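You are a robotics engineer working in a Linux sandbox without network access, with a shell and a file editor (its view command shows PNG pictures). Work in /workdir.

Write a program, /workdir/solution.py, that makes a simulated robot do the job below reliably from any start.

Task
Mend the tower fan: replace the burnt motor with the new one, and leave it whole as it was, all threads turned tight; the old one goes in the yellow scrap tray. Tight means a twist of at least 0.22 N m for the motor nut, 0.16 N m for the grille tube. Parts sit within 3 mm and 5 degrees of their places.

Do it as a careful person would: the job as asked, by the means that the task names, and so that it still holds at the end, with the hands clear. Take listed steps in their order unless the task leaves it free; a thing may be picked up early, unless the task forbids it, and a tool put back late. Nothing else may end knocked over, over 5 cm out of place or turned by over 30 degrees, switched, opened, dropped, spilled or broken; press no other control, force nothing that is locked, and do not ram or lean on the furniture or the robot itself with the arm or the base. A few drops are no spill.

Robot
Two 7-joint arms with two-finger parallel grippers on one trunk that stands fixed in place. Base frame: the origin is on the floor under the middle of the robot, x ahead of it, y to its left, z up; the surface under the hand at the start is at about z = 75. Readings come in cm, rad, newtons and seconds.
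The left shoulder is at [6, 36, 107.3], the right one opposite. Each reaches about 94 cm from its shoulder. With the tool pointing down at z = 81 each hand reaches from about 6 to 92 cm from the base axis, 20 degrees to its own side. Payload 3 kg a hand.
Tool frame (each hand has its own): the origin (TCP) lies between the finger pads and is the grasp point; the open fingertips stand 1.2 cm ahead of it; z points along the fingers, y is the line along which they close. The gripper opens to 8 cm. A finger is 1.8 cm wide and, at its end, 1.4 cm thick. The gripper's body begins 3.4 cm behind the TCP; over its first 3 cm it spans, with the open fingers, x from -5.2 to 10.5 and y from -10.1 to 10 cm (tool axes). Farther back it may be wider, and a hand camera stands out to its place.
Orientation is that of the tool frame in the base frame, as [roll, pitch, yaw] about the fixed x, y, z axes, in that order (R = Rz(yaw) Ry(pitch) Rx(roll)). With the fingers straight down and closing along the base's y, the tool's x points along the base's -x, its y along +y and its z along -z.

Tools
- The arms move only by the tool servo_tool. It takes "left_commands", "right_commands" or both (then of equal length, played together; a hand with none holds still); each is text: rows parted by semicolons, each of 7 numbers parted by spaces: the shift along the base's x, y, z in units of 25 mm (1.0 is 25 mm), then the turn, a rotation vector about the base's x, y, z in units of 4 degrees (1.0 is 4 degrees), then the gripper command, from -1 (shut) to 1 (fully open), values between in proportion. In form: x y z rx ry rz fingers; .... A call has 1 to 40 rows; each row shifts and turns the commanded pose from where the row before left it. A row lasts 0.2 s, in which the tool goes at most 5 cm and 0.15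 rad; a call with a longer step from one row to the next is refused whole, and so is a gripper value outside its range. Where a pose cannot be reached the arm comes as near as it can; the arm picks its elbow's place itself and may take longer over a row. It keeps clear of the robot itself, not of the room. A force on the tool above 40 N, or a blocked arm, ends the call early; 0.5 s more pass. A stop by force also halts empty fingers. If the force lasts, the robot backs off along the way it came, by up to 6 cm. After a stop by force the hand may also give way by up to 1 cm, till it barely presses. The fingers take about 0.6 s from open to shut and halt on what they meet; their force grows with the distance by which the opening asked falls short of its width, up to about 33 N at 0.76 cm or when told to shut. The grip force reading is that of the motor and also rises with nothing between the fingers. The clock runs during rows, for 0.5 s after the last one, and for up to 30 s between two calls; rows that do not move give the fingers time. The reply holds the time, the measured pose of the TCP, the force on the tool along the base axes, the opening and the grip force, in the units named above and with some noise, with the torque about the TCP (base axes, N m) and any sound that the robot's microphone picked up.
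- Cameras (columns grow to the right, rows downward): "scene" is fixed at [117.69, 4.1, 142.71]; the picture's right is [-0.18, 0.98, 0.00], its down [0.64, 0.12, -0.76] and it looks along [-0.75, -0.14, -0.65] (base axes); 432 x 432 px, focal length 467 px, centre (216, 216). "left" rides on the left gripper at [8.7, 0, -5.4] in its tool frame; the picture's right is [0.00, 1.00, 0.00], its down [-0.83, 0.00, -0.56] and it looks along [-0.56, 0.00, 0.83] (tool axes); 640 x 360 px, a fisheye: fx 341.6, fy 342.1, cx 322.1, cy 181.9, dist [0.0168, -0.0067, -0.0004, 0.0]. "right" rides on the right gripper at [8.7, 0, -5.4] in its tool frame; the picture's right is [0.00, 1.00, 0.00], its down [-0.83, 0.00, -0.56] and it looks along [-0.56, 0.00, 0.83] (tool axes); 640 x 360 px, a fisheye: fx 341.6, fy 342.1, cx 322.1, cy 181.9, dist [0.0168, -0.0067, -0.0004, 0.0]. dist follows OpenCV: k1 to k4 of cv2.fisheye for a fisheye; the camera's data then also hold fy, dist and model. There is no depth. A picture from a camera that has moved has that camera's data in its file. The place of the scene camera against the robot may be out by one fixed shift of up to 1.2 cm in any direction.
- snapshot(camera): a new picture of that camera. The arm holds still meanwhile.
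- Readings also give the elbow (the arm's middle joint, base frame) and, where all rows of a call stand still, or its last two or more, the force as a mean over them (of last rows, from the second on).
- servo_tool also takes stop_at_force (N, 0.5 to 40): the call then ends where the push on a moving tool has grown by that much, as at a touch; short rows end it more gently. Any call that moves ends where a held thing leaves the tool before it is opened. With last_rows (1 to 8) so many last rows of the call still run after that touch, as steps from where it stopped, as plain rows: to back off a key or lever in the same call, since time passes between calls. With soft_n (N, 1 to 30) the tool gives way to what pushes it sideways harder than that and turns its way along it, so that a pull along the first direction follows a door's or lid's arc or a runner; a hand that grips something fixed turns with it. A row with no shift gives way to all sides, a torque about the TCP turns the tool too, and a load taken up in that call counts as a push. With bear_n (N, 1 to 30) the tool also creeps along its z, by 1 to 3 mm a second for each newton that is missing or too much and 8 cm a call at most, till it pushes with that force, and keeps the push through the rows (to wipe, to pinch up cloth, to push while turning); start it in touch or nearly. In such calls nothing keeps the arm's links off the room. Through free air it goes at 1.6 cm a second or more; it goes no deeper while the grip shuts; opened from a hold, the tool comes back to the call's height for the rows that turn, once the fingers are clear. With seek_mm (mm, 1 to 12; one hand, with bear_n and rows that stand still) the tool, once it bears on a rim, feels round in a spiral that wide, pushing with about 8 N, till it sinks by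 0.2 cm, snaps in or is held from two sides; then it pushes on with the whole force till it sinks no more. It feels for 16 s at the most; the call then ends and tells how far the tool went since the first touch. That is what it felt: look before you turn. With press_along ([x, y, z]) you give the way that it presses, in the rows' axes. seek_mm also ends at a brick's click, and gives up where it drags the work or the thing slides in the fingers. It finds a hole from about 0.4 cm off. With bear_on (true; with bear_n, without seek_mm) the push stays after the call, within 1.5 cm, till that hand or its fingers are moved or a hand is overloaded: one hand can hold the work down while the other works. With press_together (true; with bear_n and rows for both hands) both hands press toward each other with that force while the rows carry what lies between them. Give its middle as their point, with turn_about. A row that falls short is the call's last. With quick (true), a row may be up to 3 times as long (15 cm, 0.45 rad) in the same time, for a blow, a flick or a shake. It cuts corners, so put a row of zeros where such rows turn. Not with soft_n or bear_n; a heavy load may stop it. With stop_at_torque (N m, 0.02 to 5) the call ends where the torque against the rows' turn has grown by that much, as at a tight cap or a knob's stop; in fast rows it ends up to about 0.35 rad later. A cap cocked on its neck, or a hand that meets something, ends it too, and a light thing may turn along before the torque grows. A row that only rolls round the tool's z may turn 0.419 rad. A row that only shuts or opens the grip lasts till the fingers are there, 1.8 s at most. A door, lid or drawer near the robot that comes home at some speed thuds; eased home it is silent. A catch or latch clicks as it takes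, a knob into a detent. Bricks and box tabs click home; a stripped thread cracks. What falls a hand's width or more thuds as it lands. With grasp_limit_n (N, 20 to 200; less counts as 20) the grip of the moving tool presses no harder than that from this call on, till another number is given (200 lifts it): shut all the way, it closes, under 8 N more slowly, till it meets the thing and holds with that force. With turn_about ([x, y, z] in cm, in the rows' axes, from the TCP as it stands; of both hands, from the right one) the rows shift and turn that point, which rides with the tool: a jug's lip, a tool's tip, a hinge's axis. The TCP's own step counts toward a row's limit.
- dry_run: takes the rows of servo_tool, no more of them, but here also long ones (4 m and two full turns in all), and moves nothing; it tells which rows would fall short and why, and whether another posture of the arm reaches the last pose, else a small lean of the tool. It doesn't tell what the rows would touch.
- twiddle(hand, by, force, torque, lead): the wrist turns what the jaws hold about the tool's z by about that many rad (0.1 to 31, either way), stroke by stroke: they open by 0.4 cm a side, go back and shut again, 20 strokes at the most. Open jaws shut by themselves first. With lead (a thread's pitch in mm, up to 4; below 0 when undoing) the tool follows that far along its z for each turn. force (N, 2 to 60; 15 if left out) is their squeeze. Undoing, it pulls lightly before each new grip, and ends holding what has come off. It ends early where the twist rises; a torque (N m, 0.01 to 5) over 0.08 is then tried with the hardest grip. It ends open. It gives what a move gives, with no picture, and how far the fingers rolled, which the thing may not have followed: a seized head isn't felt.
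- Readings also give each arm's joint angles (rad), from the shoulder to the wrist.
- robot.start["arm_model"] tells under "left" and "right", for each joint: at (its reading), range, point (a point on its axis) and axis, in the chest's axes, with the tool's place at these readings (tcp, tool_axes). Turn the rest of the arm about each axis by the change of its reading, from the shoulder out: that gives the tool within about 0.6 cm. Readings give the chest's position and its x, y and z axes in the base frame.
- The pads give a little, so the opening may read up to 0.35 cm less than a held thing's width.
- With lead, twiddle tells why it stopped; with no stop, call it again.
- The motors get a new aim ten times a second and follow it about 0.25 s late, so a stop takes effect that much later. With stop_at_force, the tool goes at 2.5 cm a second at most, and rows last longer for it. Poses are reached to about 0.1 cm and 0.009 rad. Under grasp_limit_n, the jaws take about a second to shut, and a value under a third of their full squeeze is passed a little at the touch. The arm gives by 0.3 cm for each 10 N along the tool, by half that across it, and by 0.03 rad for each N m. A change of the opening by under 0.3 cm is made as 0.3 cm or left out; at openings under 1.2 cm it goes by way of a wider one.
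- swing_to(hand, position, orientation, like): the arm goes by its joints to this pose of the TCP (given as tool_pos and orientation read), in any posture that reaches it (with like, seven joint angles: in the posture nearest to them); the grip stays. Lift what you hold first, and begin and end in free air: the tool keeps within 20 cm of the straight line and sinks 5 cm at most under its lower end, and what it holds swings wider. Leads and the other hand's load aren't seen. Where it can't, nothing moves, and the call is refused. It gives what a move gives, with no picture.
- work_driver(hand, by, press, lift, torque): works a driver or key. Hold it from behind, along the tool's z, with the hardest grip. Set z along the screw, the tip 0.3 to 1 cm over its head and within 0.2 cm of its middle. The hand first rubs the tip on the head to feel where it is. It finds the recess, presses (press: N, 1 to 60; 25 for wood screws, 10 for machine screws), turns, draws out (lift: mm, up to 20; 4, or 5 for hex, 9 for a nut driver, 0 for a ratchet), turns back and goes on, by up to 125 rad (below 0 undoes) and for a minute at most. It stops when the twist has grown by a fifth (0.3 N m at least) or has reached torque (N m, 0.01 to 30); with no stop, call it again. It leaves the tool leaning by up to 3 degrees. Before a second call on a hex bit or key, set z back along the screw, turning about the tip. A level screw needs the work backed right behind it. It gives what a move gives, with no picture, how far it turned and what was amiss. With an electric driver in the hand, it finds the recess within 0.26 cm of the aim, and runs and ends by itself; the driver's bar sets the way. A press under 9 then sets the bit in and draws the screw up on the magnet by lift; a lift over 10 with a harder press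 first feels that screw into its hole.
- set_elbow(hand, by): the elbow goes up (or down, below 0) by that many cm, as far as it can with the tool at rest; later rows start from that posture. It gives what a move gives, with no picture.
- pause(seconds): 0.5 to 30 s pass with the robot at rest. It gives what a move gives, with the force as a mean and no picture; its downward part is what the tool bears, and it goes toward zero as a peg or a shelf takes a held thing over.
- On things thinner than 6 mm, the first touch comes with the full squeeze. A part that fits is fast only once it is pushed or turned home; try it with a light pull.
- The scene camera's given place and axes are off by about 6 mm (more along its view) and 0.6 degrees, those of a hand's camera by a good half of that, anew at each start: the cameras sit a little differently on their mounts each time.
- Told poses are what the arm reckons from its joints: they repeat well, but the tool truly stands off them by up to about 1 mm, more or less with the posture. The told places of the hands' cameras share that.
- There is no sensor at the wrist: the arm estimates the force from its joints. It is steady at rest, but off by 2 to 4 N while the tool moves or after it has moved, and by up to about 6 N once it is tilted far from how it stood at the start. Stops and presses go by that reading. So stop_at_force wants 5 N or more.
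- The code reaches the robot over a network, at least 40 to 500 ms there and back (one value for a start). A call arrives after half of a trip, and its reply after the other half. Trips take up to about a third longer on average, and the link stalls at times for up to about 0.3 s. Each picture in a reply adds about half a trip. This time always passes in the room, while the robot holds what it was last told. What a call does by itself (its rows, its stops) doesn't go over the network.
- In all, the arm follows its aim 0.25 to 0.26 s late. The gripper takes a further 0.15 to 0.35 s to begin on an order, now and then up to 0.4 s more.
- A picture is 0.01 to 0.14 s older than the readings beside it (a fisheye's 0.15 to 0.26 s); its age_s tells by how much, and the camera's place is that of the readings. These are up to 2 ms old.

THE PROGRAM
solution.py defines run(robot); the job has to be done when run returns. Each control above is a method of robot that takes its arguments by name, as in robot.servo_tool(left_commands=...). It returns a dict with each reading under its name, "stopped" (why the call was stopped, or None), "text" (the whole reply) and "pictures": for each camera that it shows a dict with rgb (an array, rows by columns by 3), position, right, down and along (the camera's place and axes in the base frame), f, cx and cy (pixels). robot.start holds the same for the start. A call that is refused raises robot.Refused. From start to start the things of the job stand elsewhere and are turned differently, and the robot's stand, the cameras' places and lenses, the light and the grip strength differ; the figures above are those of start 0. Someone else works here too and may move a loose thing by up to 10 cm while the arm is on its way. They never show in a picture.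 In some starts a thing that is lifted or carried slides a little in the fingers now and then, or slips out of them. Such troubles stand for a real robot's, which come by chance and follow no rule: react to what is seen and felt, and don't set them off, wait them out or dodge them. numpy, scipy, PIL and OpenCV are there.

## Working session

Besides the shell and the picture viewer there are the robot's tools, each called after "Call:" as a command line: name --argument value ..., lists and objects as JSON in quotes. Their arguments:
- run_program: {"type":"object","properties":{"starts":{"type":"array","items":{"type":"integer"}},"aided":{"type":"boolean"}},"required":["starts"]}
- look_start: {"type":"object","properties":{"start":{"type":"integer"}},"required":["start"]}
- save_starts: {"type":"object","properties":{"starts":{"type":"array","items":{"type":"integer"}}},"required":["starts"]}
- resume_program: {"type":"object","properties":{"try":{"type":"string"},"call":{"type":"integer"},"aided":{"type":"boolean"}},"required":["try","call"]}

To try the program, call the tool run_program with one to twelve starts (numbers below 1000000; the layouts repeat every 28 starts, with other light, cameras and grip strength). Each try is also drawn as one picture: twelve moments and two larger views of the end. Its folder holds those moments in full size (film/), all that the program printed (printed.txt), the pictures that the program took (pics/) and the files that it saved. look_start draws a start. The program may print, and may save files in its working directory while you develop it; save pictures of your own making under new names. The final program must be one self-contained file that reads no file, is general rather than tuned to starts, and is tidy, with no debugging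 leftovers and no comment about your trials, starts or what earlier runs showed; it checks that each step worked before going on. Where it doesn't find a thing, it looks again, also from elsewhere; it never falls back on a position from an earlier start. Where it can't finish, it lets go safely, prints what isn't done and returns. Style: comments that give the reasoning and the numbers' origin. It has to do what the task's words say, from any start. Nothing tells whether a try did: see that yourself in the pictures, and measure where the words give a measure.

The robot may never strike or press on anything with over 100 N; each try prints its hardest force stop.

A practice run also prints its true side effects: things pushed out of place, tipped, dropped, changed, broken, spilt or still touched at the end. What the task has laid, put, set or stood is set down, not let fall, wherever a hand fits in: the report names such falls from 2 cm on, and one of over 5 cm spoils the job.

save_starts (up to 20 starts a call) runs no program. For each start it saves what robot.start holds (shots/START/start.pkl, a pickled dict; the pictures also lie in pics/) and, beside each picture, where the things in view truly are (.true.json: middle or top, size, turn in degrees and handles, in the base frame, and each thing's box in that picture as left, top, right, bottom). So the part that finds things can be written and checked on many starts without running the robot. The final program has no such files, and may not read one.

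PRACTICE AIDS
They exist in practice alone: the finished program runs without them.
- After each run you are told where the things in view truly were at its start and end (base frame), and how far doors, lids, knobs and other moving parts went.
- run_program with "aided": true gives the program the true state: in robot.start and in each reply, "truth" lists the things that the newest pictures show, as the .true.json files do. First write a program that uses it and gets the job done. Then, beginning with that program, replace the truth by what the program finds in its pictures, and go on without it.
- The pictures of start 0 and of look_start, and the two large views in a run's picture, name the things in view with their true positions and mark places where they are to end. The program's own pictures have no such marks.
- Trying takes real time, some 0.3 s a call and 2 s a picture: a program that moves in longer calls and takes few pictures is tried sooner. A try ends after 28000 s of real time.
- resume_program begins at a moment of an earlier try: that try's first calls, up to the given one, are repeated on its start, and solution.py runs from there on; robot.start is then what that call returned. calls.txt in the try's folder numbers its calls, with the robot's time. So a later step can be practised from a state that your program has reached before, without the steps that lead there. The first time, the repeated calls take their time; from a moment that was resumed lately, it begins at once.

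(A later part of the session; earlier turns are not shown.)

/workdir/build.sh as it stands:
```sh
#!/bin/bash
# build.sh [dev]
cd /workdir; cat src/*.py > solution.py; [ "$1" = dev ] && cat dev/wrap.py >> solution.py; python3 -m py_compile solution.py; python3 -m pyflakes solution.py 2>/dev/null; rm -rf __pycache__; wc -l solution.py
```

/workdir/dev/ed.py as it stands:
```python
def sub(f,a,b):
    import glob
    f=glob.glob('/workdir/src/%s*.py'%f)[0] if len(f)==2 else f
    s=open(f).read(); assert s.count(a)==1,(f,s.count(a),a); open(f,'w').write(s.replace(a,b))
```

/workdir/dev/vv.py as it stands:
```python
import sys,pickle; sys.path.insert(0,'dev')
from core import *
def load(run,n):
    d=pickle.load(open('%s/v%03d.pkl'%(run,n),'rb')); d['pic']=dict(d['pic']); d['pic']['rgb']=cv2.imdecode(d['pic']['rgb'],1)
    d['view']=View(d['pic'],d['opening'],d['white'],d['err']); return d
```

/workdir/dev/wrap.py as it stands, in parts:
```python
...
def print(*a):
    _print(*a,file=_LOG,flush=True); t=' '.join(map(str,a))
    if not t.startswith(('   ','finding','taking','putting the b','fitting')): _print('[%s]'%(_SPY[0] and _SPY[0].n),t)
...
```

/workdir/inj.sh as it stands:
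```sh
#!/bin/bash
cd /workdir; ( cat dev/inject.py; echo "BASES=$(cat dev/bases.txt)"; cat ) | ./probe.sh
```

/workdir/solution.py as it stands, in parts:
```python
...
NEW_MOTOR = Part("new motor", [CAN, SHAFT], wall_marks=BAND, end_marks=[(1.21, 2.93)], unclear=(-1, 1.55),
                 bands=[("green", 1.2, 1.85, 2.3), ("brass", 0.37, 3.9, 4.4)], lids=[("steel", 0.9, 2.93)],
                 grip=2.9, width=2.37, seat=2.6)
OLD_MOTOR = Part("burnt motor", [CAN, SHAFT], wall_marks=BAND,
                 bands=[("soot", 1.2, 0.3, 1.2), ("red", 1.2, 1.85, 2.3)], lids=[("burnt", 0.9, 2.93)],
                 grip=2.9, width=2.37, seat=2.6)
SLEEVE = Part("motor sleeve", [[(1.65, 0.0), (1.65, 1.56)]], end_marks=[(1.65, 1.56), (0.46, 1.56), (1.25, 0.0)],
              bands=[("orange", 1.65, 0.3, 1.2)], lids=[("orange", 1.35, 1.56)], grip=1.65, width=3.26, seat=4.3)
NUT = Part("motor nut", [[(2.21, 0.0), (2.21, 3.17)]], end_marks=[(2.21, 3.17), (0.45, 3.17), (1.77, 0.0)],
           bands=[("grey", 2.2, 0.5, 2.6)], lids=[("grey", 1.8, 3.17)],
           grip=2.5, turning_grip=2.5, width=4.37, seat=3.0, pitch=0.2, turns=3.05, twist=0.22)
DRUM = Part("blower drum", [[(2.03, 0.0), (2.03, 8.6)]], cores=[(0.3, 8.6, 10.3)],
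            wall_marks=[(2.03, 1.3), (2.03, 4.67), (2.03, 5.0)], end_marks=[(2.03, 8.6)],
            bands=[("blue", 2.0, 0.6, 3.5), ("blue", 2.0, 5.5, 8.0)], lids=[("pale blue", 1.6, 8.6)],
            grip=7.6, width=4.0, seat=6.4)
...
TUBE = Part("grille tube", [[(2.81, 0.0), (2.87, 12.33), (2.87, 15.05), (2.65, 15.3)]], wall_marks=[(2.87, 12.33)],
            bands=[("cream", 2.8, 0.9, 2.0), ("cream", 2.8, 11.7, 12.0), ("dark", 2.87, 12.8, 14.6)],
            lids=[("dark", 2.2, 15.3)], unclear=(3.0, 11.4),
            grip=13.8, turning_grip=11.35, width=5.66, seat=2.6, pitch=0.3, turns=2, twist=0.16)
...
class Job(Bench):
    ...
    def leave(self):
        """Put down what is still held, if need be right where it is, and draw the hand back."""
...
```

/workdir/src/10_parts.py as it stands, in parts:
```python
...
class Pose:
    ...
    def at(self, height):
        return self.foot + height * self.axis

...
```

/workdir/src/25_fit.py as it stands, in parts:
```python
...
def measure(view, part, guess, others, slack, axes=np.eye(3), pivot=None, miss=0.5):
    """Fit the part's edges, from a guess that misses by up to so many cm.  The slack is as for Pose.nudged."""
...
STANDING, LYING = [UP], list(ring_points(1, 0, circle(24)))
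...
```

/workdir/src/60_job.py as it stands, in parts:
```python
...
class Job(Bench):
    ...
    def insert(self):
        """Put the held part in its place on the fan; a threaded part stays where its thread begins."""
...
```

```bash
cd /workdir; cat dev/t13.py; cat dev/lyset.py; cat dev/inject.py; cat dev/off.py
```

```text
import sys; sys.path.insert(0,'/workdir/dev')
from lyset import *
for name,d,part,pose,others,t in lying():
    v=d['view']
    if not v.shows(pose.at(part.height/2)) or t['centre'][2]>76.4 and part is OLD_MOTOR: continue
    t0=time.time(); near=np.linalg.norm(v.eye-pose.foot)<22
    s=search(v,part,part.lowest(pose)*[1,1,0]+[.3,-.2,75],1.5 if near else 45,others,'table',LYING); t0=time.time()-t0
    u=search(v,part,part.lowest(pose)*[1,1,0]+[.3,-.2,75],5,others)
    print(name,part.name,'%.1fs'%t0,'near' if near else 'far','MISS' if not s else 'e%.2f c%.2f err %.2f ang %.0f'%(s.edges,s.colours,apart(s.pose.at(HALF[part]),t['centre']),np.degrees(np.arccos(min(1,s.pose.axis@pose.axis)))),'standing %.2f'%u.score if u else '')
import sys; sys.path.insert(0,'/workdir/dev')
from vv import *
BY={p.name:p for p in PARTS.values()}
def lying(pattern='runs/03[4-9]*'):
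    for f in sorted(glob.glob(pattern+'/v*.pkl')):
        raw=pickle.load(open(f,'rb'))
        for t in raw['truth']:
            if t['name'] in PARTS and 'centre' in t and (t.get('tilt') or 0)>75 and 75<t['centre'][2]<78.1:
                part=PARTS[t['name']]
                if raw['held'] and raw['held'][0]==part.name: continue
                run,n=f.rsplit('/',1)[0],int(f[-7:-4]); d=load(run,n)
                h=np.radians(t['yaw']-90); axis=np.array([np.cos(h),np.sin(h),0])
                others={BY[k]:Pose(*q) for k,q in d['loose'].items() if k!=part.name}
                yield run[5:]+':%d'%n,d,part,Pose(np.array(t['centre'])-HALF[part]*axis,axis),others,t
if __name__=='__main__':
    for name,d,part,pose,others,t in lying():
        v=d['view']; s=measure(v,part,pose,others,(.3,.3,0,0,0,3),pivot=pose.at(part.height/2),miss=.3)
        out=[]
        for colour,points,normals in part.patches:
            w=s.pose.place(points); eye=s.pose.local(v.eye)
            seen=((unit(eye-points)*normals).sum(-1)>.2)&in_sight(v,w,others)&~hidden_by(part.cylinders,points+.25*normals,eye,0)
            if seen.any(): out.append('%s %.2f %s'%(colour,v.sample(colour,w)[0][seen].mean(),np.median(v.colours[v.indices(w[seen])],0)))
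        print(name,part.name,'tilt',t['tilt'],'dist %.0f'%np.linalg.norm(v.eye-pose.foot),'e%.2f c%.2f'%(s.edges,s.colours),'|'.join(out))

# ================= practice only: drop parts on purpose.  DROPS[layout] = [(part, from_fan, rise, aside, lean), ...]
_carry=Job.carry
def _drop(self,tool):
    arm,part=self.arm,self.held
    if not hasattr(self,'drops'):
        b=np.array([t['centre'][:2] for t in self.robot.r.start['truth'] if t['name']=='tower fan base'] or [self.room.loose[BASE].foot[:2]])[0]
        lay=min(BASES,key=lambda k:np.linalg.norm(b-BASES[k])); self.drops=list(DROPS.get(lay,[])); self.rng=np.random.default_rng(lay+SEED)
    fan=apart(self.taken_from,self.room.loose[BASE].foot)<1.5
    for d in self.drops:
        if d[0] is part and d[1]==fan and not self.held_pose(arm.tool).fallen:
            self.drops.remove(d); a=self.rng.uniform(0,6.28); t=arm.tool
            arm.go(arm.drawn_in(t.raised(d[2]-CLEAR)),step=1.5); t=arm.tool
            if d[3] or d[4]: arm.go(arm.drawn_in(Tool(t.pos+d[3]*np.array([np.cos(a),np.sin(a),0]),t.yaw,t.lean+d[4])),step=1.5)
            arm.set_opening(part.width+1.2); arm.play([],5)
            print('INJECTED drop of',part.name,d[1:])
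            self.robot.snapshot(camera='scene')
            print('   truth',[(t['name'],t['centre'],t.get('tilt')) for t in self.robot.now.values() if part.name in t['name']])
            arm.set_opening(0)
            if arm.opening<0.2: raise Mishap('it slipped out of the fingers')
    return _carry(self,tool)
Job.carry=_drop
"""Offline: rebuild a Job from the saved looks of a run (no robot)."""
import sys; sys.path.insert(0,'/workdir/dev')
from vv import *
BY={p.name:p for p in PARTS.values()}
class Fake:
    def __init__(s,start): s.start=start
def rebuild(run,upto,layout=None):
    import re,os
    st=int(re.search(r'start(\d+)',run).group(1))
    job=Job(Fake(shot(st%28)[0])); room=job.room
    for f in sorted(glob.glob(run+'/v*.pkl')):
        n=int(f[-7:-4])
        if n>upto: break
        d=load(run,n); v=d['view']
        room.loose={BY[k]:Pose(*q) for k,q in d['loose'].items()}; room.stack=[BY[k] for k in d['stack']]
        room.tray=search_tray(v) or room.tray
        room.take_in(v)
    job.arm=job.fitter=job.nearer_arm(room.loose[BASE].foot)
    for a in job.arms: a.calibrated=a is job.fitter
    return job,d
```

```bash
cd /workdir; ./build.sh; python3 dev/t13.py 2>&1 | tee /tmp/t13_before.txt
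```

```text
1760 solution.py
034_start1:156 burnt motor 1.0s far e0.88 c0.94 err 0.13 ang 180 
034_start11:288 grille tube 1.1s far e0.97 c0.92 err 0.04 ang 0 
034_start11:291 grille tube 0.1s near e0.97 c0.94 err 0.18 ang 0 
034_start11:305 grille tube 0.1s near e1.00 c0.93 err 0.13 ang 0 
034_start11:307 grille tube 1.2s far e0.92 c0.93 err 0.15 ang 0 
034_start11:311 grille tube 0.1s near e0.97 c0.91 err 0.13 ang 0 
034_start11:313 grille tube 1.1s far e0.97 c0.96 err 0.15 ang 0 
034_start11:317 grille tube 0.1s near e0.96 c0.93 err 0.14 ang 0 
034_start11:319 grille tube 1.1s far e0.92 c0.94 err 0.15 ang 0 
034_start11:323 grille tube 0.1s near e0.96 c0.93 err 0.16 ang 0 
034_start11:325 grille tube 1.1s far e0.97 c0.95 err 0.12 ang 0 
034_start11:329 grille tube 0.1s near e1.00 c0.92 err 0.14 ang 0 
034_start11:331 grille tube 1.1s far e0.96 c0.95 err 0.14 ang 0 
034_start11:335 grille tube 0.1s near e0.96 c0.93 err 0.14 ang 0 
034_start11:337 grille tube 1.1s far e0.98 c0.95 err 0.12 ang 0 
034_start11:341 grille tube 0.1s near e0.97 c0.92 err 0.14 ang 0 
034_start11:343 grille tube 1.0s far e0.96 c0.95 err 0.16 ang 0 
034_start13:154 burnt motor 0.9s far e0.84 c0.69 err 0.21 ang 2 
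034_start13:157 burnt motor 0.6s near e0.97 c0.70 err 0.17 ang 0 
034_start13:190 new motor 2.6s far e0.94 c0.87 err 0.15 ang 180 
034_start13:193 new motor 0.1s near e0.87 c0.85 err 0.12 ang 180 
034_start13:209 new motor 0.2s near e0.92 c0.95 err 0.20 ang 180 
034_start19:201 new motor 3.0s far e0.90 c0.88 err 0.22 ang 2 
034_start19:204 new motor 0.1s near e0.87 c0.82 err 0.08 ang 1 
034_start19:206 new motor 3.0s far e0.86 c0.88 err 0.27 ang 1 
034_start19:210 new motor 0.1s near e0.84 c0.81 err 0.11 ang 0 
034_start19:221 new motor 2.8s far e0.91 c0.94 err 0.36 ang 2 
034_start19:224 new motor 0.2s near e0.93 c0.99 err 0.24 ang 1 
034_start24:135 motor nut 0.7s far e0.90 c0.97 err 0.17 ang 0 
034_start24:138 motor nut 0.5s near e0.74 c0.99 err 0.08 ang 179 
034_start24:154 motor nut 0.5s near e0.64 c1.00 err 0.11 ang 178 
034_start24:156 motor nut 1.2s far e0.89 c0.97 err 0.16 ang 1 
034_start24:160 motor nut 0.5s near e0.85 c1.00 err 0.13 ang 1 
034_start24:176 motor nut 0.5s near e0.72 c1.00 err 0.09 ang 1 
034_start24:181 motor nut 0.3s near MISS 
034_start24:196 motor nut 0.5s near e0.68 c0.98 err 0.25 ang 1 
034_start24:278 new motor 3.1s far e0.93 c0.87 err 0.24 ang 1 
034_start24:281 new motor 0.1s near e0.88 c0.81 err 0.17 ang 1 
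034_start24:286 new motor 0.1s near e0.89 c0.88 err 0.12 ang 0 
034_start24:288 new motor 3.1s far e0.85 c0.93 err 0.19 ang 0 
034_start24:292 new motor 0.1s near e0.85 c0.84 err 0.14 ang 0 
034_start24:294 new motor 2.7s far e0.89 c0.85 err 0.22 ang 1 
034_start24:296 new motor 2.2s far e0.83 c0.89 err 0.25 ang 1 
034_start24:300 new motor 0.1s near e0.88 c0.82 err 0.12 ang 0 
034_start24:302 new motor 3.0s far e0.85 c0.90 err 0.21 ang 2 
034_start24:304 new motor 2.4s far e0.86 c0.86 err 0.20 ang 4 
034_start24:308 new motor 0.1s near e0.87 c0.83 err 0.13 ang 0 
034_start24:322 new motor 0.2s near e0.93 c0.97 err 0.16 ang 1 
034_start25:290 blower drum 0.4s far e0.65 c0.82 err 0.41 ang 172 
034_start25:293 blower drum 0.3s near e0.63 c0.91 err 0.31 ang 174 
034_start25:309 blower drum 0.3s near e0.71 c0.61 err 0.14 ang 178 
034_start27:185 new motor 3.5s far e0.92 c0.87 err 0.12 ang 0 
034_start27:188 new motor 0.1s near e0.82 c0.82 err 0.12 ang 0 
034_start27:204 new motor 0.1s near e0.95 c0.98 err 0.19 ang 0 
034_start5:331 blower drum 0.3s far e0.95 c0.95 err 0.21 ang 180 
034_start5:334 blower drum 0.2s near e0.93 c0.96 err 0.19 ang 180 
034_start5:348 blower drum 0.3s near e0.70 c0.70 err 0.25 ang 178 
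```

```bash
cd /workdir; python3 - <<'E'
import sys; sys.path.insert(0,'dev')
from ed import sub
sub('25','''        sightings.append(measure(view, part, guess, others, slack, pivot=guess.at(part.height / 2)))
''','''        for _ in range(3 if axes is LYING else 1):  # colours place a lying part roughly, so its fit is repeated
            sightings.append(measure(view, part, guess, others, slack, pivot=guess.at(part.height / 2)))
            guess = sightings[-1].pose
''')
sub('25','''    while len(sightings) < 2 + len(axes) and scores.max(initial=0) > 0.25:
''','''    while len(sightings) < 3 * len(axes) and scores.max(initial=0) > 0.25:
''')
E
./build.sh; python3 dev/t13.py 2>&1 > /tmp/t13_after.txt; paste <(cut -c1-80 /tmp/t13_before.txt) <(cut -d' ' -f4- /tmp/t13_after.txt) | column -t -s$'\t'
```

```text
1762 solution.pybash: column: command not found
```

```bash
cd /workdir; paste <(cut -c1-80 /tmp/t13_before.txt) <(cut -d' ' -f4- /tmp/t13_after.txt) | grep -v "grille tube"
```

```text
034_start1:156 burnt motor 1.0s far e0.88 c0.94 err 0.13 ang 180 	1.4s far e0.88 c0.94 err 0.13 ang 180 
034_start13:154 burnt motor 0.9s far e0.84 c0.69 err 0.21 ang 2 	1.3s far e0.84 c0.69 err 0.21 ang 2 
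034_start13:157 burnt motor 0.6s near e0.97 c0.70 err 0.17 ang 0 	1.1s near e0.97 c0.70 err 0.17 ang 0 
034_start13:190 new motor 2.6s far e0.94 c0.87 err 0.15 ang 180 	2.8s far e0.96 c0.85 err 0.15 ang 179 
034_start13:193 new motor 0.1s near e0.87 c0.85 err 0.12 ang 180 	0.2s near e0.87 c0.86 err 0.12 ang 180 
034_start13:209 new motor 0.2s near e0.92 c0.95 err 0.20 ang 180 	0.2s near e0.92 c0.95 err 0.20 ang 180 
034_start19:201 new motor 3.0s far e0.90 c0.88 err 0.22 ang 2 	3.1s far e0.90 c0.88 err 0.22 ang 2 
034_start19:204 new motor 0.1s near e0.87 c0.82 err 0.08 ang 1 	0.1s near e0.88 c0.82 err 0.08 ang 1 
034_start19:206 new motor 3.0s far e0.86 c0.88 err 0.27 ang 1 	3.2s far e0.88 c0.90 err 0.27 ang 1 
034_start19:210 new motor 0.1s near e0.84 c0.81 err 0.11 ang 0 	0.2s near e0.85 c0.80 err 0.09 ang 0 
034_start19:221 new motor 2.8s far e0.91 c0.94 err 0.36 ang 2 	2.8s far e0.91 c0.94 err 0.36 ang 2 
034_start19:224 new motor 0.2s near e0.93 c0.99 err 0.24 ang 1 	0.2s near e0.93 c0.99 err 0.24 ang 1 
034_start24:135 motor nut 0.7s far e0.90 c0.97 err 0.17 ang 0 	1.1s far e0.91 c0.97 err 0.18 ang 0 
034_start24:138 motor nut 0.5s near e0.74 c0.99 err 0.08 ang 179 	1.0s near e0.79 c0.99 err 0.07 ang 178 
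034_start24:154 motor nut 0.5s near e0.64 c1.00 err 0.11 ang 178 	1.0s near e0.72 c1.00 err 0.22 ang 1 
034_start24:156 motor nut 1.2s far e0.89 c0.97 err 0.16 ang 1 	1.6s far e0.92 c0.97 err 0.16 ang 1 
034_start24:160 motor nut 0.5s near e0.85 c1.00 err 0.13 ang 1 	1.1s near e0.86 c1.00 err 0.13 ang 1 
034_start24:176 motor nut 0.5s near e0.72 c1.00 err 0.09 ang 1 	1.0s near e0.72 c1.00 err 0.09 ang 1 
034_start24:181 motor nut 0.3s near MISS 	0.7s near e0.71 c0.99 err 0.15 ang 1 
034_start24:196 motor nut 0.5s near e0.68 c0.98 err 0.25 ang 1 	1.0s near e0.68 c0.98 err 0.25 ang 1 
034_start24:278 new motor 3.1s far e0.93 c0.87 err 0.24 ang 1 	3.3s far e0.93 c0.89 err 0.25 ang 1 
034_start24:281 new motor 0.1s near e0.88 c0.81 err 0.17 ang 1 	0.1s near e0.88 c0.81 err 0.17 ang 1 
034_start24:286 new motor 0.1s near e0.89 c0.88 err 0.12 ang 0 	0.2s near e0.89 c0.88 err 0.12 ang 0 
034_start24:288 new motor 3.1s far e0.85 c0.93 err 0.19 ang 0 	3.3s far e0.86 c0.93 err 0.19 ang 0 
034_start24:292 new motor 0.1s near e0.85 c0.84 err 0.14 ang 0 	0.2s near e0.86 c0.84 err 0.15 ang 0 
034_start24:294 new motor 2.7s far e0.89 c0.85 err 0.22 ang 1 	2.9s far e0.89 c0.89 err 0.22 ang 0 
034_start24:296 new motor 2.2s far e0.83 c0.89 err 0.25 ang 1 	2.5s far e0.87 c0.90 err 0.21 ang 2 
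034_start24:300 new motor 0.1s near e0.88 c0.82 err 0.12 ang 0 	0.1s near e0.89 c0.82 err 0.12 ang 0 
034_start24:302 new motor 3.0s far e0.85 c0.90 err 0.21 ang 2 	3.1s far e0.89 c0.91 err 0.22 ang 0 
034_start24:304 new motor 2.4s far e0.86 c0.86 err 0.20 ang 4 	2.5s far e0.86 c0.89 err 0.20 ang 2 
034_start24:308 new motor 0.1s near e0.87 c0.83 err 0.13 ang 0 	0.1s near e0.88 c0.83 err 0.13 ang 0 
034_start24:322 new motor 0.2s near e0.93 c0.97 err 0.16 ang 1 	0.2s near e0.93 c0.97 err 0.16 ang 1 
034_start25:290 blower drum 0.4s far e0.65 c0.82 err 0.41 ang 172 	0.6s far e0.70 c0.77 err 0.82 ang 8 
034_start25:293 blower drum 0.3s near e0.63 c0.91 err 0.31 ang 174 	0.6s near e0.63 c0.91 err 0.31 ang 174 
034_start25:309 blower drum 0.3s near e0.71 c0.61 err 0.14 ang 178 	0.6s near e0.86 c0.73 err 0.04 ang 180 
034_start27:185 new motor 3.5s far e0.92 c0.87 err 0.12 ang 0 	3.2s far e0.92 c0.87 err 0.12 ang 0 
034_start27:188 new motor 0.1s near e0.82 c0.82 err 0.12 ang 0 	0.1s near e0.83 c0.82 err 0.12 ang 0 
034_start27:204 new motor 0.1s near e0.95 c0.98 err 0.19 ang 0 	0.2s near e0.95 c0.98 err 0.19 ang 0 
034_start5:331 blower drum 0.3s far e0.95 c0.95 err 0.21 ang 180 	0.5s far e0.95 c0.95 err 0.21 ang 180 
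034_start5:334 blower drum 0.2s near e0.93 c0.96 err 0.19 ang 180 	0.4s near e0.93 c0.96 err 0.19 ang 180 
034_start5:348 blower drum 0.3s near e0.70 c0.70 err 0.25 ang 178 	0.5s near e0.82 c0.70 err 0.24 ang 180 
```

```bash
cd /workdir; python3 - <<'E'
import sys; sys.path.insert(0,'dev')
from ed import sub
sub('60','''    except (Unfinished, robot.Refused) as error:
        print(f"Not done: {doing}, and all that follows it ({error}).")
    try:
        job.leave()
    except (Mishap, Unfinished, robot.Refused) as error:
        print(f"The hand could not be drawn back ({error}).")
''','''    except Exception as error:                      # whatever it is, the hand must still let go and draw back
        print(f"Not done: {doing}, and all that follows it ({error!r}).")
    try:
        job.leave()
    except Exception as error:
        print(f"The hand could not be drawn back ({error!r}).")
''')
E
cat >> dev/wrap.py <<'E'
_att=Job.attempt
def _a(self,step,*args):
    try: return _att(self,step,*args)
    except (Mishap,Unfinished): raise
    except Exception: print(_tb.format_exc()); raise
Job.attempt=_a
E
cat probe.sh; for r in runs/034*; do echo $r; grep -h "INJECTED" $r/log.txt | tr '\n' ';'; echo; done; grep -n "^DROPS\|^SEED" runs/034_start0/solution.py
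```

```text
#!/bin/bash
# probe.sh < harness   (src + dev wrap + harness that overrides _run)
cd /workdir; cat src/*.py dev/wrap.py - > solution.py; python3 -m py_compile solution.py; rm -rf __pycache__
runs/034_start0
INJECTED drop of burnt motor (1, 4.5, 1.2, 0);
runs/034_start1
INJECTED drop of burnt motor (1, 4.5, 2, 0);
runs/034_start11
INJECTED drop of grille tube (0, 4, 0, 25);
runs/034_start13
INJECTED drop of burnt motor (1, 5, 1.5, 0);INJECTED drop of new motor (0, 5, 0, 40);
runs/034_start18
INJECTED drop of motor sleeve (1, 5, 1.5, 0);
runs/034_start19
INJECTED drop of motor sleeve (1, 5, 2.5, 0);INJECTED drop of new motor (0, 4.5, 0, 35);
runs/034_start21
INJECTED drop of motor nut (1, 5.5, 1.5, 0);
runs/034_start24
INJECTED drop of motor nut (1, 5.5, 2.5, 0);INJECTED drop of new motor (0, 4.5, 0, 35);
runs/034_start25
INJECTED drop of motor nut (0, 5, 0, 45);INJECTED drop of blower drum (0, 4, 0, 25);
runs/034_start27
INJECTED drop of blower drum (1, 4, 1, 0);INJECTED drop of new motor (0, 4.5, 0, 35);
runs/034_start5
INJECTED drop of grille tube (1, 6, 0, 0);INJECTED drop of burnt motor (1, 4.5, 0, 0);INJECTED drop of blower drum (0, 4, 0, 25);
runs/034_start6
INJECTED drop of burnt motor (1, 4, 0.6, 0);INJECTED drop of new motor (0, 5, 0, 30);
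1756:SEED=0
1758:DROPS={0:[(O,1,4.5,1.2,0),(N,0,4.5,0,35)],
```

```bash
cd /workdir; sed -n '1755,$p' runs/034_start0/solution.py | cut -c1-220 > /tmp/drops034.txt; cat /tmp/drops034.txt
```

```text
BASES={0: [74.4, -12.4], 1: [74.3, 4.8], 2: [73.9, 12.1], 3: [77.0, 13.6], 4: [73.5, 18.3], 5: [77.6, 14.5], 6: [75.0, 11.3], 7: [76.5, 12.2], 8: [79.2, 10.0], 9: [79.2, 10.6], 10: [66.3, 15.4], 11: [72.9, 6.4], 12: [74.
SEED=0
O,N,S,U,D,T=OLD_MOTOR,NEW_MOTOR,SLEEVE,NUT,DRUM,TUBE
DROPS={0:[(O,1,4.5,1.2,0),(N,0,4.5,0,35)],
 1:[(O,1,4.5,2,0),(N,0,4.5,0,35)],
 6:[(O,1,4,0.6,0),(N,0,5,0,30)],
 13:[(O,1,5,1.5,0),(N,0,5,0,40)],
 18:[(S,1,5,1.5,0),(N,0,4.5,0,35)],
 19:[(S,1,5,2.5,0),(N,0,4.5,0,35)],
 21:[(U,1,5.5,1.5,0),(S,0,5,0,45)],
 24:[(U,1,5.5,2.5,0),(N,0,4.5,0,35)],
 25:[(D,0,4,0,25),(U,0,5,0,45)],
 27:[(D,1,4,1,0),(N,0,4.5,0,35)],
 11:[(T,0,4,0,25)],
 5:[(T,1,6,0,0),(D,0,4,0,25),(O,1,4.5,0,0)]}
```

```bash
cd /workdir; ./inj.sh <<'E'
SEED=0
O,N,S,U,D,T=OLD_MOTOR,NEW_MOTOR,SLEEVE,NUT,DRUM,TUBE
DROPS={0:[(O,1,4.5,1.2,0),(N,0,4.5,0,35)],
 1:[(O,1,4.5,2,0),(N,0,4.5,0,35)],
 21:[(U,1,5.5,1.5,0),(S,0,5,0,45)],
 24:[(U,1,5.5,2.5,0),(N,0,4.5,0,35)],
 11:[(T,0,4,0,25)],
 19:[(S,1,5,2.5,0),(N,0,4.5,0,35)],
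 8:[(N,0,5,0,35),(U,0,5,0,45)],
 14:[(O,1,6,2.5,0),(N,0,5,1,30)]}
E
tail -12 solution.py | cut -c1-100
```

```text
Job.carry=_drop
BASES={0: [74.4, -12.4], 1: [74.3, 4.8], 2: [73.9, 12.1], 3: [77.0, 13.6], 4: [73.5, 18.3], 5: [77.6
SEED=0
O,N,S,U,D,T=OLD_MOTOR,NEW_MOTOR,SLEEVE,NUT,DRUM,TUBE
DROPS={0:[(O,1,4.5,1.2,0),(N,0,4.5,0,35)],
 1:[(O,1,4.5,2,0),(N,0,4.5,0,35)],
 21:[(U,1,5.5,1.5,0),(S,0,5,0,45)],
 24:[(U,1,5.5,2.5,0),(N,0,4.5,0,35)],
 11:[(T,0,4,0,25)],
 19:[(S,1,5,2.5,0),(N,0,4.5,0,35)],
 8:[(N,0,5,0,35),(U,0,5,0,45)],
 14:[(O,1,6,2.5,0),(N,0,5,1,30)]}
```

Call:
run_program --starts '[0,1,21,24,11,19,8,14]' --aided true

```text
start 0: the program ran to its end; ended at 461 s after 242 calls; force stops 0; side effects: none; picture: runs/035_start0/film.png
truly, at the start (base frame, cm): tower fan base middle [74.4, -12.4, 77.0], turned 161.0 degrees; new motor middle [50.3, 11.0, 77.4], turned 161.0 degrees; blower drum middle [74.4, -12.4, 86.5], turned 161.0 degrees; grille tube middle [74.4, -12.4, 84.2], turned 161.0 degrees; top cap middle [74.4, -12.4, 91.5], turned 161.0 degrees; yellow scrap tray top [45.3, -7.2, 75.4], turned -153.0 degrees; tower fan leaflet middle [61.6, -33.8, 88.3], turned 173.0 degrees
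truly, at the end (base frame, cm): tower fan base middle [74.5, -12.3, 77.0], turned 166.0 degrees; new motor middle [51.1, 12.7, 76.2], turned 152.0 degrees; motor sleeve middle [58.0, -1.9, 75.8], turned -150.0 degrees; blower drum middle [38.1, 6.0, 80.1], turned -162.0 degrees; motor nut middle [62.1, -12.0, 76.6], turned 24.0 degrees; grille tube middle [70.1, 4.1, 81.6], turned -76.0 degrees; top cap middle [70.1, 4.1, 88.9], turned -76.0 degrees; burnt motor middle [45.0, -7.0, 77.8], turned -125.0 degrees; yellow scrap tray top [45.3, -7.2, 75.4], turned -153.0 degrees; yellow scrap tray middle [45.3, -7.2, 76.7], turned -153.0 degrees
[148] INJECTED drop of burnt motor (1, 4.5, 1.2, 0)
[150] again: it slipped out of the fingers
[209] INJECTED drop of new motor (0, 4.5, 0, 35)
[211] again: it slipped out of the fingers
[215] again: the arm fell short of its goal
[217] again: the arm fell short of its goal
[219] again: the arm fell short of its goal
[221] again: the arm fell short of its goal
[223] again: the arm fell short of its goal
[225] again: the arm fell short of its goal
[227] again: the arm fell short of its goal
[227] Not done: fitting the new motor, and all that follows it (Unfinished('the arm fell short of its goal')).
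[228] again: the arm fell short of its goal
[230] again: the arm fell short of its goal
[232] again: the arm fell short of its goal
[234] again: the arm fell short of its goal
[236] again: the arm fell short of its goal
[238] again: the arm fell short of its goal
[240] again: the arm fell short of its goal
[242] again: the arm fell short of its goal
[242] The hand could not be drawn back (Unfinished('the arm fell short of its goal')).
[242] REAL 576 s, cpu 42 s, calls 242, pics 44

start 1: the program ran to its end; ended at 772 s after 411 calls; force stops 0; side effects: none; picture: runs/035_start1/film.png
truly, at the start (base frame, cm): tower fan base middle [74.3, 4.8, 77.0], turned -137.0 degrees; new motor middle [68.3, 20.1, 77.4], turned -168.0 degrees; blower drum middle [74.3, 4.8, 86.5], turned -137.0 degrees; grille tube middle [74.3, 4.8, 84.2], turned -137.0 degrees; top cap middle [74.3, 4.8, 91.5], turned -137.0 degrees; yellow scrap tray top [54.6, 0.3, 75.4], turned -122.0 degrees; yellow scrap tray middle [54.6, 0.3, 76.7], turned -122.0 degrees
truly, at the end (base frame, cm): tower fan base middle [74.9, 4.7, 77.0], turned -141.0 degrees; blower drum middle [74.9, 4.7, 86.5], turned -139.0 degrees; grille tube middle [74.9, 4.7, 84.2], turned -64.0 degrees; top cap middle [74.9, 4.7, 91.5], turned -64.0 degrees; burnt motor middle [54.5, 0.4, 76.6], turned -126.0 degrees; yellow scrap tray top [54.1, 0.1, 75.4], turned -122.0 degrees
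[150] INJECTED drop of burnt motor (1, 4.5, 2, 0)
[152] again: it slipped out of the fingers
[156] again: the hand has no room at the burnt motor
[203] INJECTED drop of new motor (0, 4.5, 0, 35)
[205] again: it slipped out of the fingers
[410] The fan is mended.
[411] REAL 1090 s, cpu 40 s, calls 411, pics 79

start 21: the program ran to its end; ended at 265 s after 128 calls; force stops 0; side effects: none; picture: runs/035_start21/film.png
truly, at the start (base frame, cm): tower fan base middle [75.6, 5.7, 77.0], turned -139.0 degrees; new motor middle [62.8, -11.2, 77.4], turned 63.0 degrees; blower drum middle [75.6, 5.7, 86.5], turned -139.0 degrees; grille tube middle [75.6, 5.7, 84.2], turned -139.0 degrees; top cap middle [75.6, 5.7, 91.5], turned -139.0 degrees; yellow scrap tray top [74.4, -15.1, 75.4], turned -88.0 degrees; yellow scrap tray middle [74.4, -15.1, 76.7], turned -88.0 degrees
truly, at the end (base frame, cm): tower fan base middle [75.6, 5.8, 77.0], turned -138.0 degrees; new motor middle [62.8, -11.2, 77.4], turned 63.0 degrees; motor sleeve middle [75.6, 5.8, 80.1], turned -138.0 degrees; blower drum middle [80.2, 21.9, 80.1], turned -142.0 degrees; motor nut middle [76.0, 4.6, 81.4], turned 17.0 degrees; grille tube middle [66.1, 19.8, 81.6], turned 41.0 degrees; top cap middle [66.1, 19.8, 88.8], turned 41.0 degrees; yellow scrap tray top [74.4, -15.1, 75.4], turned -88.0 degrees
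[116] INJECTED drop of motor nut (1, 5.5, 1.5, 0)
[118] again: it slipped out of the fingers
[126] again: the hand has no room at the motor nut
[127] Not done: taking off the motor nut, and all that follows it (Unfinished('no hand gets at the motor nut')).
[128] REAL 404 s, cpu 19 s, calls 128, pics 23

start 24: the program ran to its end; ended at 938 s after 423 calls; force stops 0; side effects: none; picture: runs/035_start24/film.png
truly, at the start (base frame, cm): tower fan base middle [78.9, 27.6, 77.0], turned -159.0 degrees; new motor middle [65.8, 7.2, 77.4], turned 14.0 degrees; blower drum middle [78.8, 27.6, 86.5], turned -159.0 degrees; grille tube middle [78.9, 27.6, 84.2], turned -159.0 degrees; top cap middle [78.9, 27.6, 91.5], turned -159.0 degrees; yellow scrap tray top [75.7, -9.1, 75.4], turned -111.0 degrees
truly, at the end (base frame, cm): tower fan base middle [79.6, 27.2, 77.0], turned -160.0 degrees; blower drum middle [79.6, 27.2, 86.5], turned -156.0 degrees; grille tube middle [79.6, 27.2, 84.2], turned -31.0 degrees; top cap middle [79.6, 27.2, 91.5], turned -33.0 degrees; burnt motor middle [75.2, -9.4, 77.8], turned 87.0 degrees; yellow scrap tray top [75.7, -9.1, 75.4], turned -111.0 degrees
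[116] INJECTED drop of motor nut (1, 5.5, 2.5, 0)
[118] again: it slipped out of the fingers
[127] again: the motor nut has been moved
[215] INJECTED drop of new motor (0, 4.5, 0, 35)
[217] again: it slipped out of the fingers
[422] The fan is mended.
[423] REAL 1223 s, cpu 40 s, calls 423, pics 82

start 11: the program ran to its end; ended at 744 s after 378 calls; force stops 0; side effects: none; picture: runs/035_start11/film.png
truly, at the start (base frame, cm): tower fan base middle [72.9, 6.4, 77.0], turned -121.0 degrees; new motor middle [60.0, -0.1, 77.4], turned 125.0 degrees; blower drum middle [72.9, 6.4, 86.5], turned -121.0 degrees; grille tube middle [72.9, 6.4, 84.2], turned -121.0 degrees; top cap middle [72.9, 6.4, 91.5], turned -121.0 degrees; yellow scrap tray top [68.3, -12.5, 75.4], turned -102.0 degrees; yellow scrap tray middle [68.3, -12.5, 76.7], turned -102.0 degrees
truly, at the end (base frame, cm): tower fan base middle [73.3, 7.0, 77.0], turned -136.0 degrees; blower drum middle [73.3, 7.0, 86.5], turned -128.0 degrees; grille tube middle [73.3, 7.0, 84.2], turned 54.0 degrees; top cap middle [73.3, 7.0, 91.5], turned 54.0 degrees; burnt motor middle [67.0, -12.5, 77.8], turned -108.0 degrees; yellow scrap tray top [68.3, -12.5, 75.4], turned -102.0 degrees
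[172] again: the motor sleeve has been moved
[286] INJECTED drop of grille tube (0, 4, 0, 25)
[288] again: it slipped out of the fingers
[377] The fan is mended.
[378] REAL 1084 s, cpu 27 s, calls 378, pics 71

start 19: the program ran to its end; ended at 609 s after 239 calls; force stops 0; side effects: tf motor on the floor; picture: runs/035_start19/film.png
truly, at the start (base frame, cm): tower fan base middle [70.1, 6.5, 77.0], turned -76.0 degrees; new motor middle [68.8, -5.5, 77.4], turned 50.0 degrees; blower drum middle [70.1, 6.5, 86.5], turned -76.0 degrees; grille tube middle [70.1, 6.5, 84.2], turned -76.0 degrees; top cap middle [70.1, 6.5, 91.5], turned -76.0 degrees; yellow scrap tray top [75.8, -18.3, 75.4], turned -73.0 degrees; yellow scrap tray middle [75.8, -18.3, 76.7], turned -73.0 degrees
truly, at the end (base frame, cm): tower fan base middle [70.2, 6.3, 77.0], turned -75.0 degrees; motor sleeve middle [62.6, 10.7, 75.8], turned -162.0 degrees; blower drum middle [66.1, 22.1, 80.1], turned -64.0 degrees; motor nut middle [72.1, 34.0, 76.6], turned 112.0 degrees; grille tube middle [80.1, 20.2, 81.6], turned 89.0 degrees; top cap middle [80.1, 20.2, 88.9], turned 89.0 degrees; burnt motor middle [75.3, -18.4, 76.6], turned -76.0 degrees; yellow scrap tray top [75.8, -18.3, 75.4], turned -73.0 degrees
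[133] INJECTED drop of motor sleeve (1, 5, 2.5, 0)
[135] again: it slipped out of the fingers
[150] again: it slipped out of the fingers
[177] again: the new motor has been moved
[191] INJECTED drop of new motor (0, 4.5, 0, 35)
[193] again: it slipped out of the fingers
[234] again: the new motor has been moved
[236] again: the hand has no room at the new motor
[238] Not done: fitting the new motor, and all that follows it (Unfinished('no hand gets at the new motor')).
[239] REAL 784 s, cpu 120 s, calls 239, pics 50

start 8: the program ran to its end; ended at 874 s after 458 calls; force stops 0; side effects: none; picture: runs/035_start8/film.png
truly, at the start (base frame, cm): tower fan base middle [79.2, 10.0, 77.0], turned -129.0 degrees; new motor middle [62.0, -7.7, 77.4], turned -3.0 degrees; blower drum middle [79.2, 10.0, 86.5], turned -129.0 degrees; grille tube middle [79.2, 10.0, 84.2], turned -129.0 degrees; top cap middle [79.2, 10.0, 91.5], turned -129.0 degrees; yellow scrap tray top [82.2, -25.3, 75.4], turned -81.0 degrees
truly, at the end (base frame, cm): tower fan base middle [78.7, 8.5, 77.0], turned -148.0 degrees; blower drum middle [78.6, 8.6, 86.5], turned -142.0 degrees; grille tube middle [78.7, 8.5, 84.2], turned 49.0 degrees; top cap middle [78.7, 8.5, 91.5], turned 49.0 degrees; burnt motor middle [82.3, -24.8, 77.8], turned 136.0 degrees; yellow scrap tray top [82.2, -25.3, 75.4], turned -81.0 degrees
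[190] INJECTED drop of new motor (0, 5, 0, 35)
[192] again: it slipped out of the fingers
[214] again: the new motor has been moved
[236] again: the new motor was not where it was expected
[317] INJECTED drop of motor nut (0, 5, 0, 45)
[319] again: it slipped out of the fingers
[457] The fan is mended.
[458] REAL 1220 s, cpu 44 s, calls 458, pics 90

start 14: the program ran to its end; ended at 347 s after 160 calls; force stops 0; side effects: tf burnt was dropped, not set down; picture: runs/035_start14/film.png
truly, at the start (base frame, cm): tower fan base middle [62.5, -15.6, 77.0], turned 170.0 degrees; new motor middle [52.1, -12.0, 77.4], turned 75.0 degrees; blower drum middle [62.5, -15.6, 86.5], turned 170.0 degrees; grille tube middle [62.5, -15.6, 84.2], turned 170.0 degrees; top cap middle [62.5, -15.6, 91.5], turned 170.0 degrees; yellow scrap tray top [54.8, 3.7, 75.4], turned -102.0 degrees; yellow scrap tray middle [54.8, 3.7, 76.7], turned -102.0 degrees; tower fan leaflet middle [67.0, -36.7, 88.3], turned 169.0 degrees
truly, at the end (base frame, cm): tower fan base middle [62.5, -15.5, 77.0], turned 174.0 degrees; new motor middle [52.1, -12.0, 77.4], turned 75.0 degrees; motor sleeve middle [40.0, -3.9, 75.8], turned -149.0 degrees; blower drum middle [78.0, -12.0, 80.1], turned 142.0 degrees; motor nut middle [44.1, -13.9, 76.6], turned 36.0 degrees; grille tube middle [70.0, 0.0, 81.6], turned 6.0 degrees; top cap middle [70.0, 0.0, 88.9], turned 6.0 degrees; burnt motor middle [105.5, -27.7, 76.2], turned -7.0 degrees; yellow scrap tray top [54.8, 3.7, 75.4], turned -102.0 degrees; tower fan leaflet middle [67.0, -36.8, 88.3], turned 169.0 degrees
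[148] INJECTED drop of burnt motor (1, 6, 2.5, 0)
[150] again: it slipped out of the fingers
[158] again: the hand has no room at the burnt motor
[159] Not done: putting the burnt motor in the tray, and all that follows it (Unfinished('no hand gets at the burnt motor')).
[160] REAL 513 s, cpu 30 s, calls 160, pics 32
```

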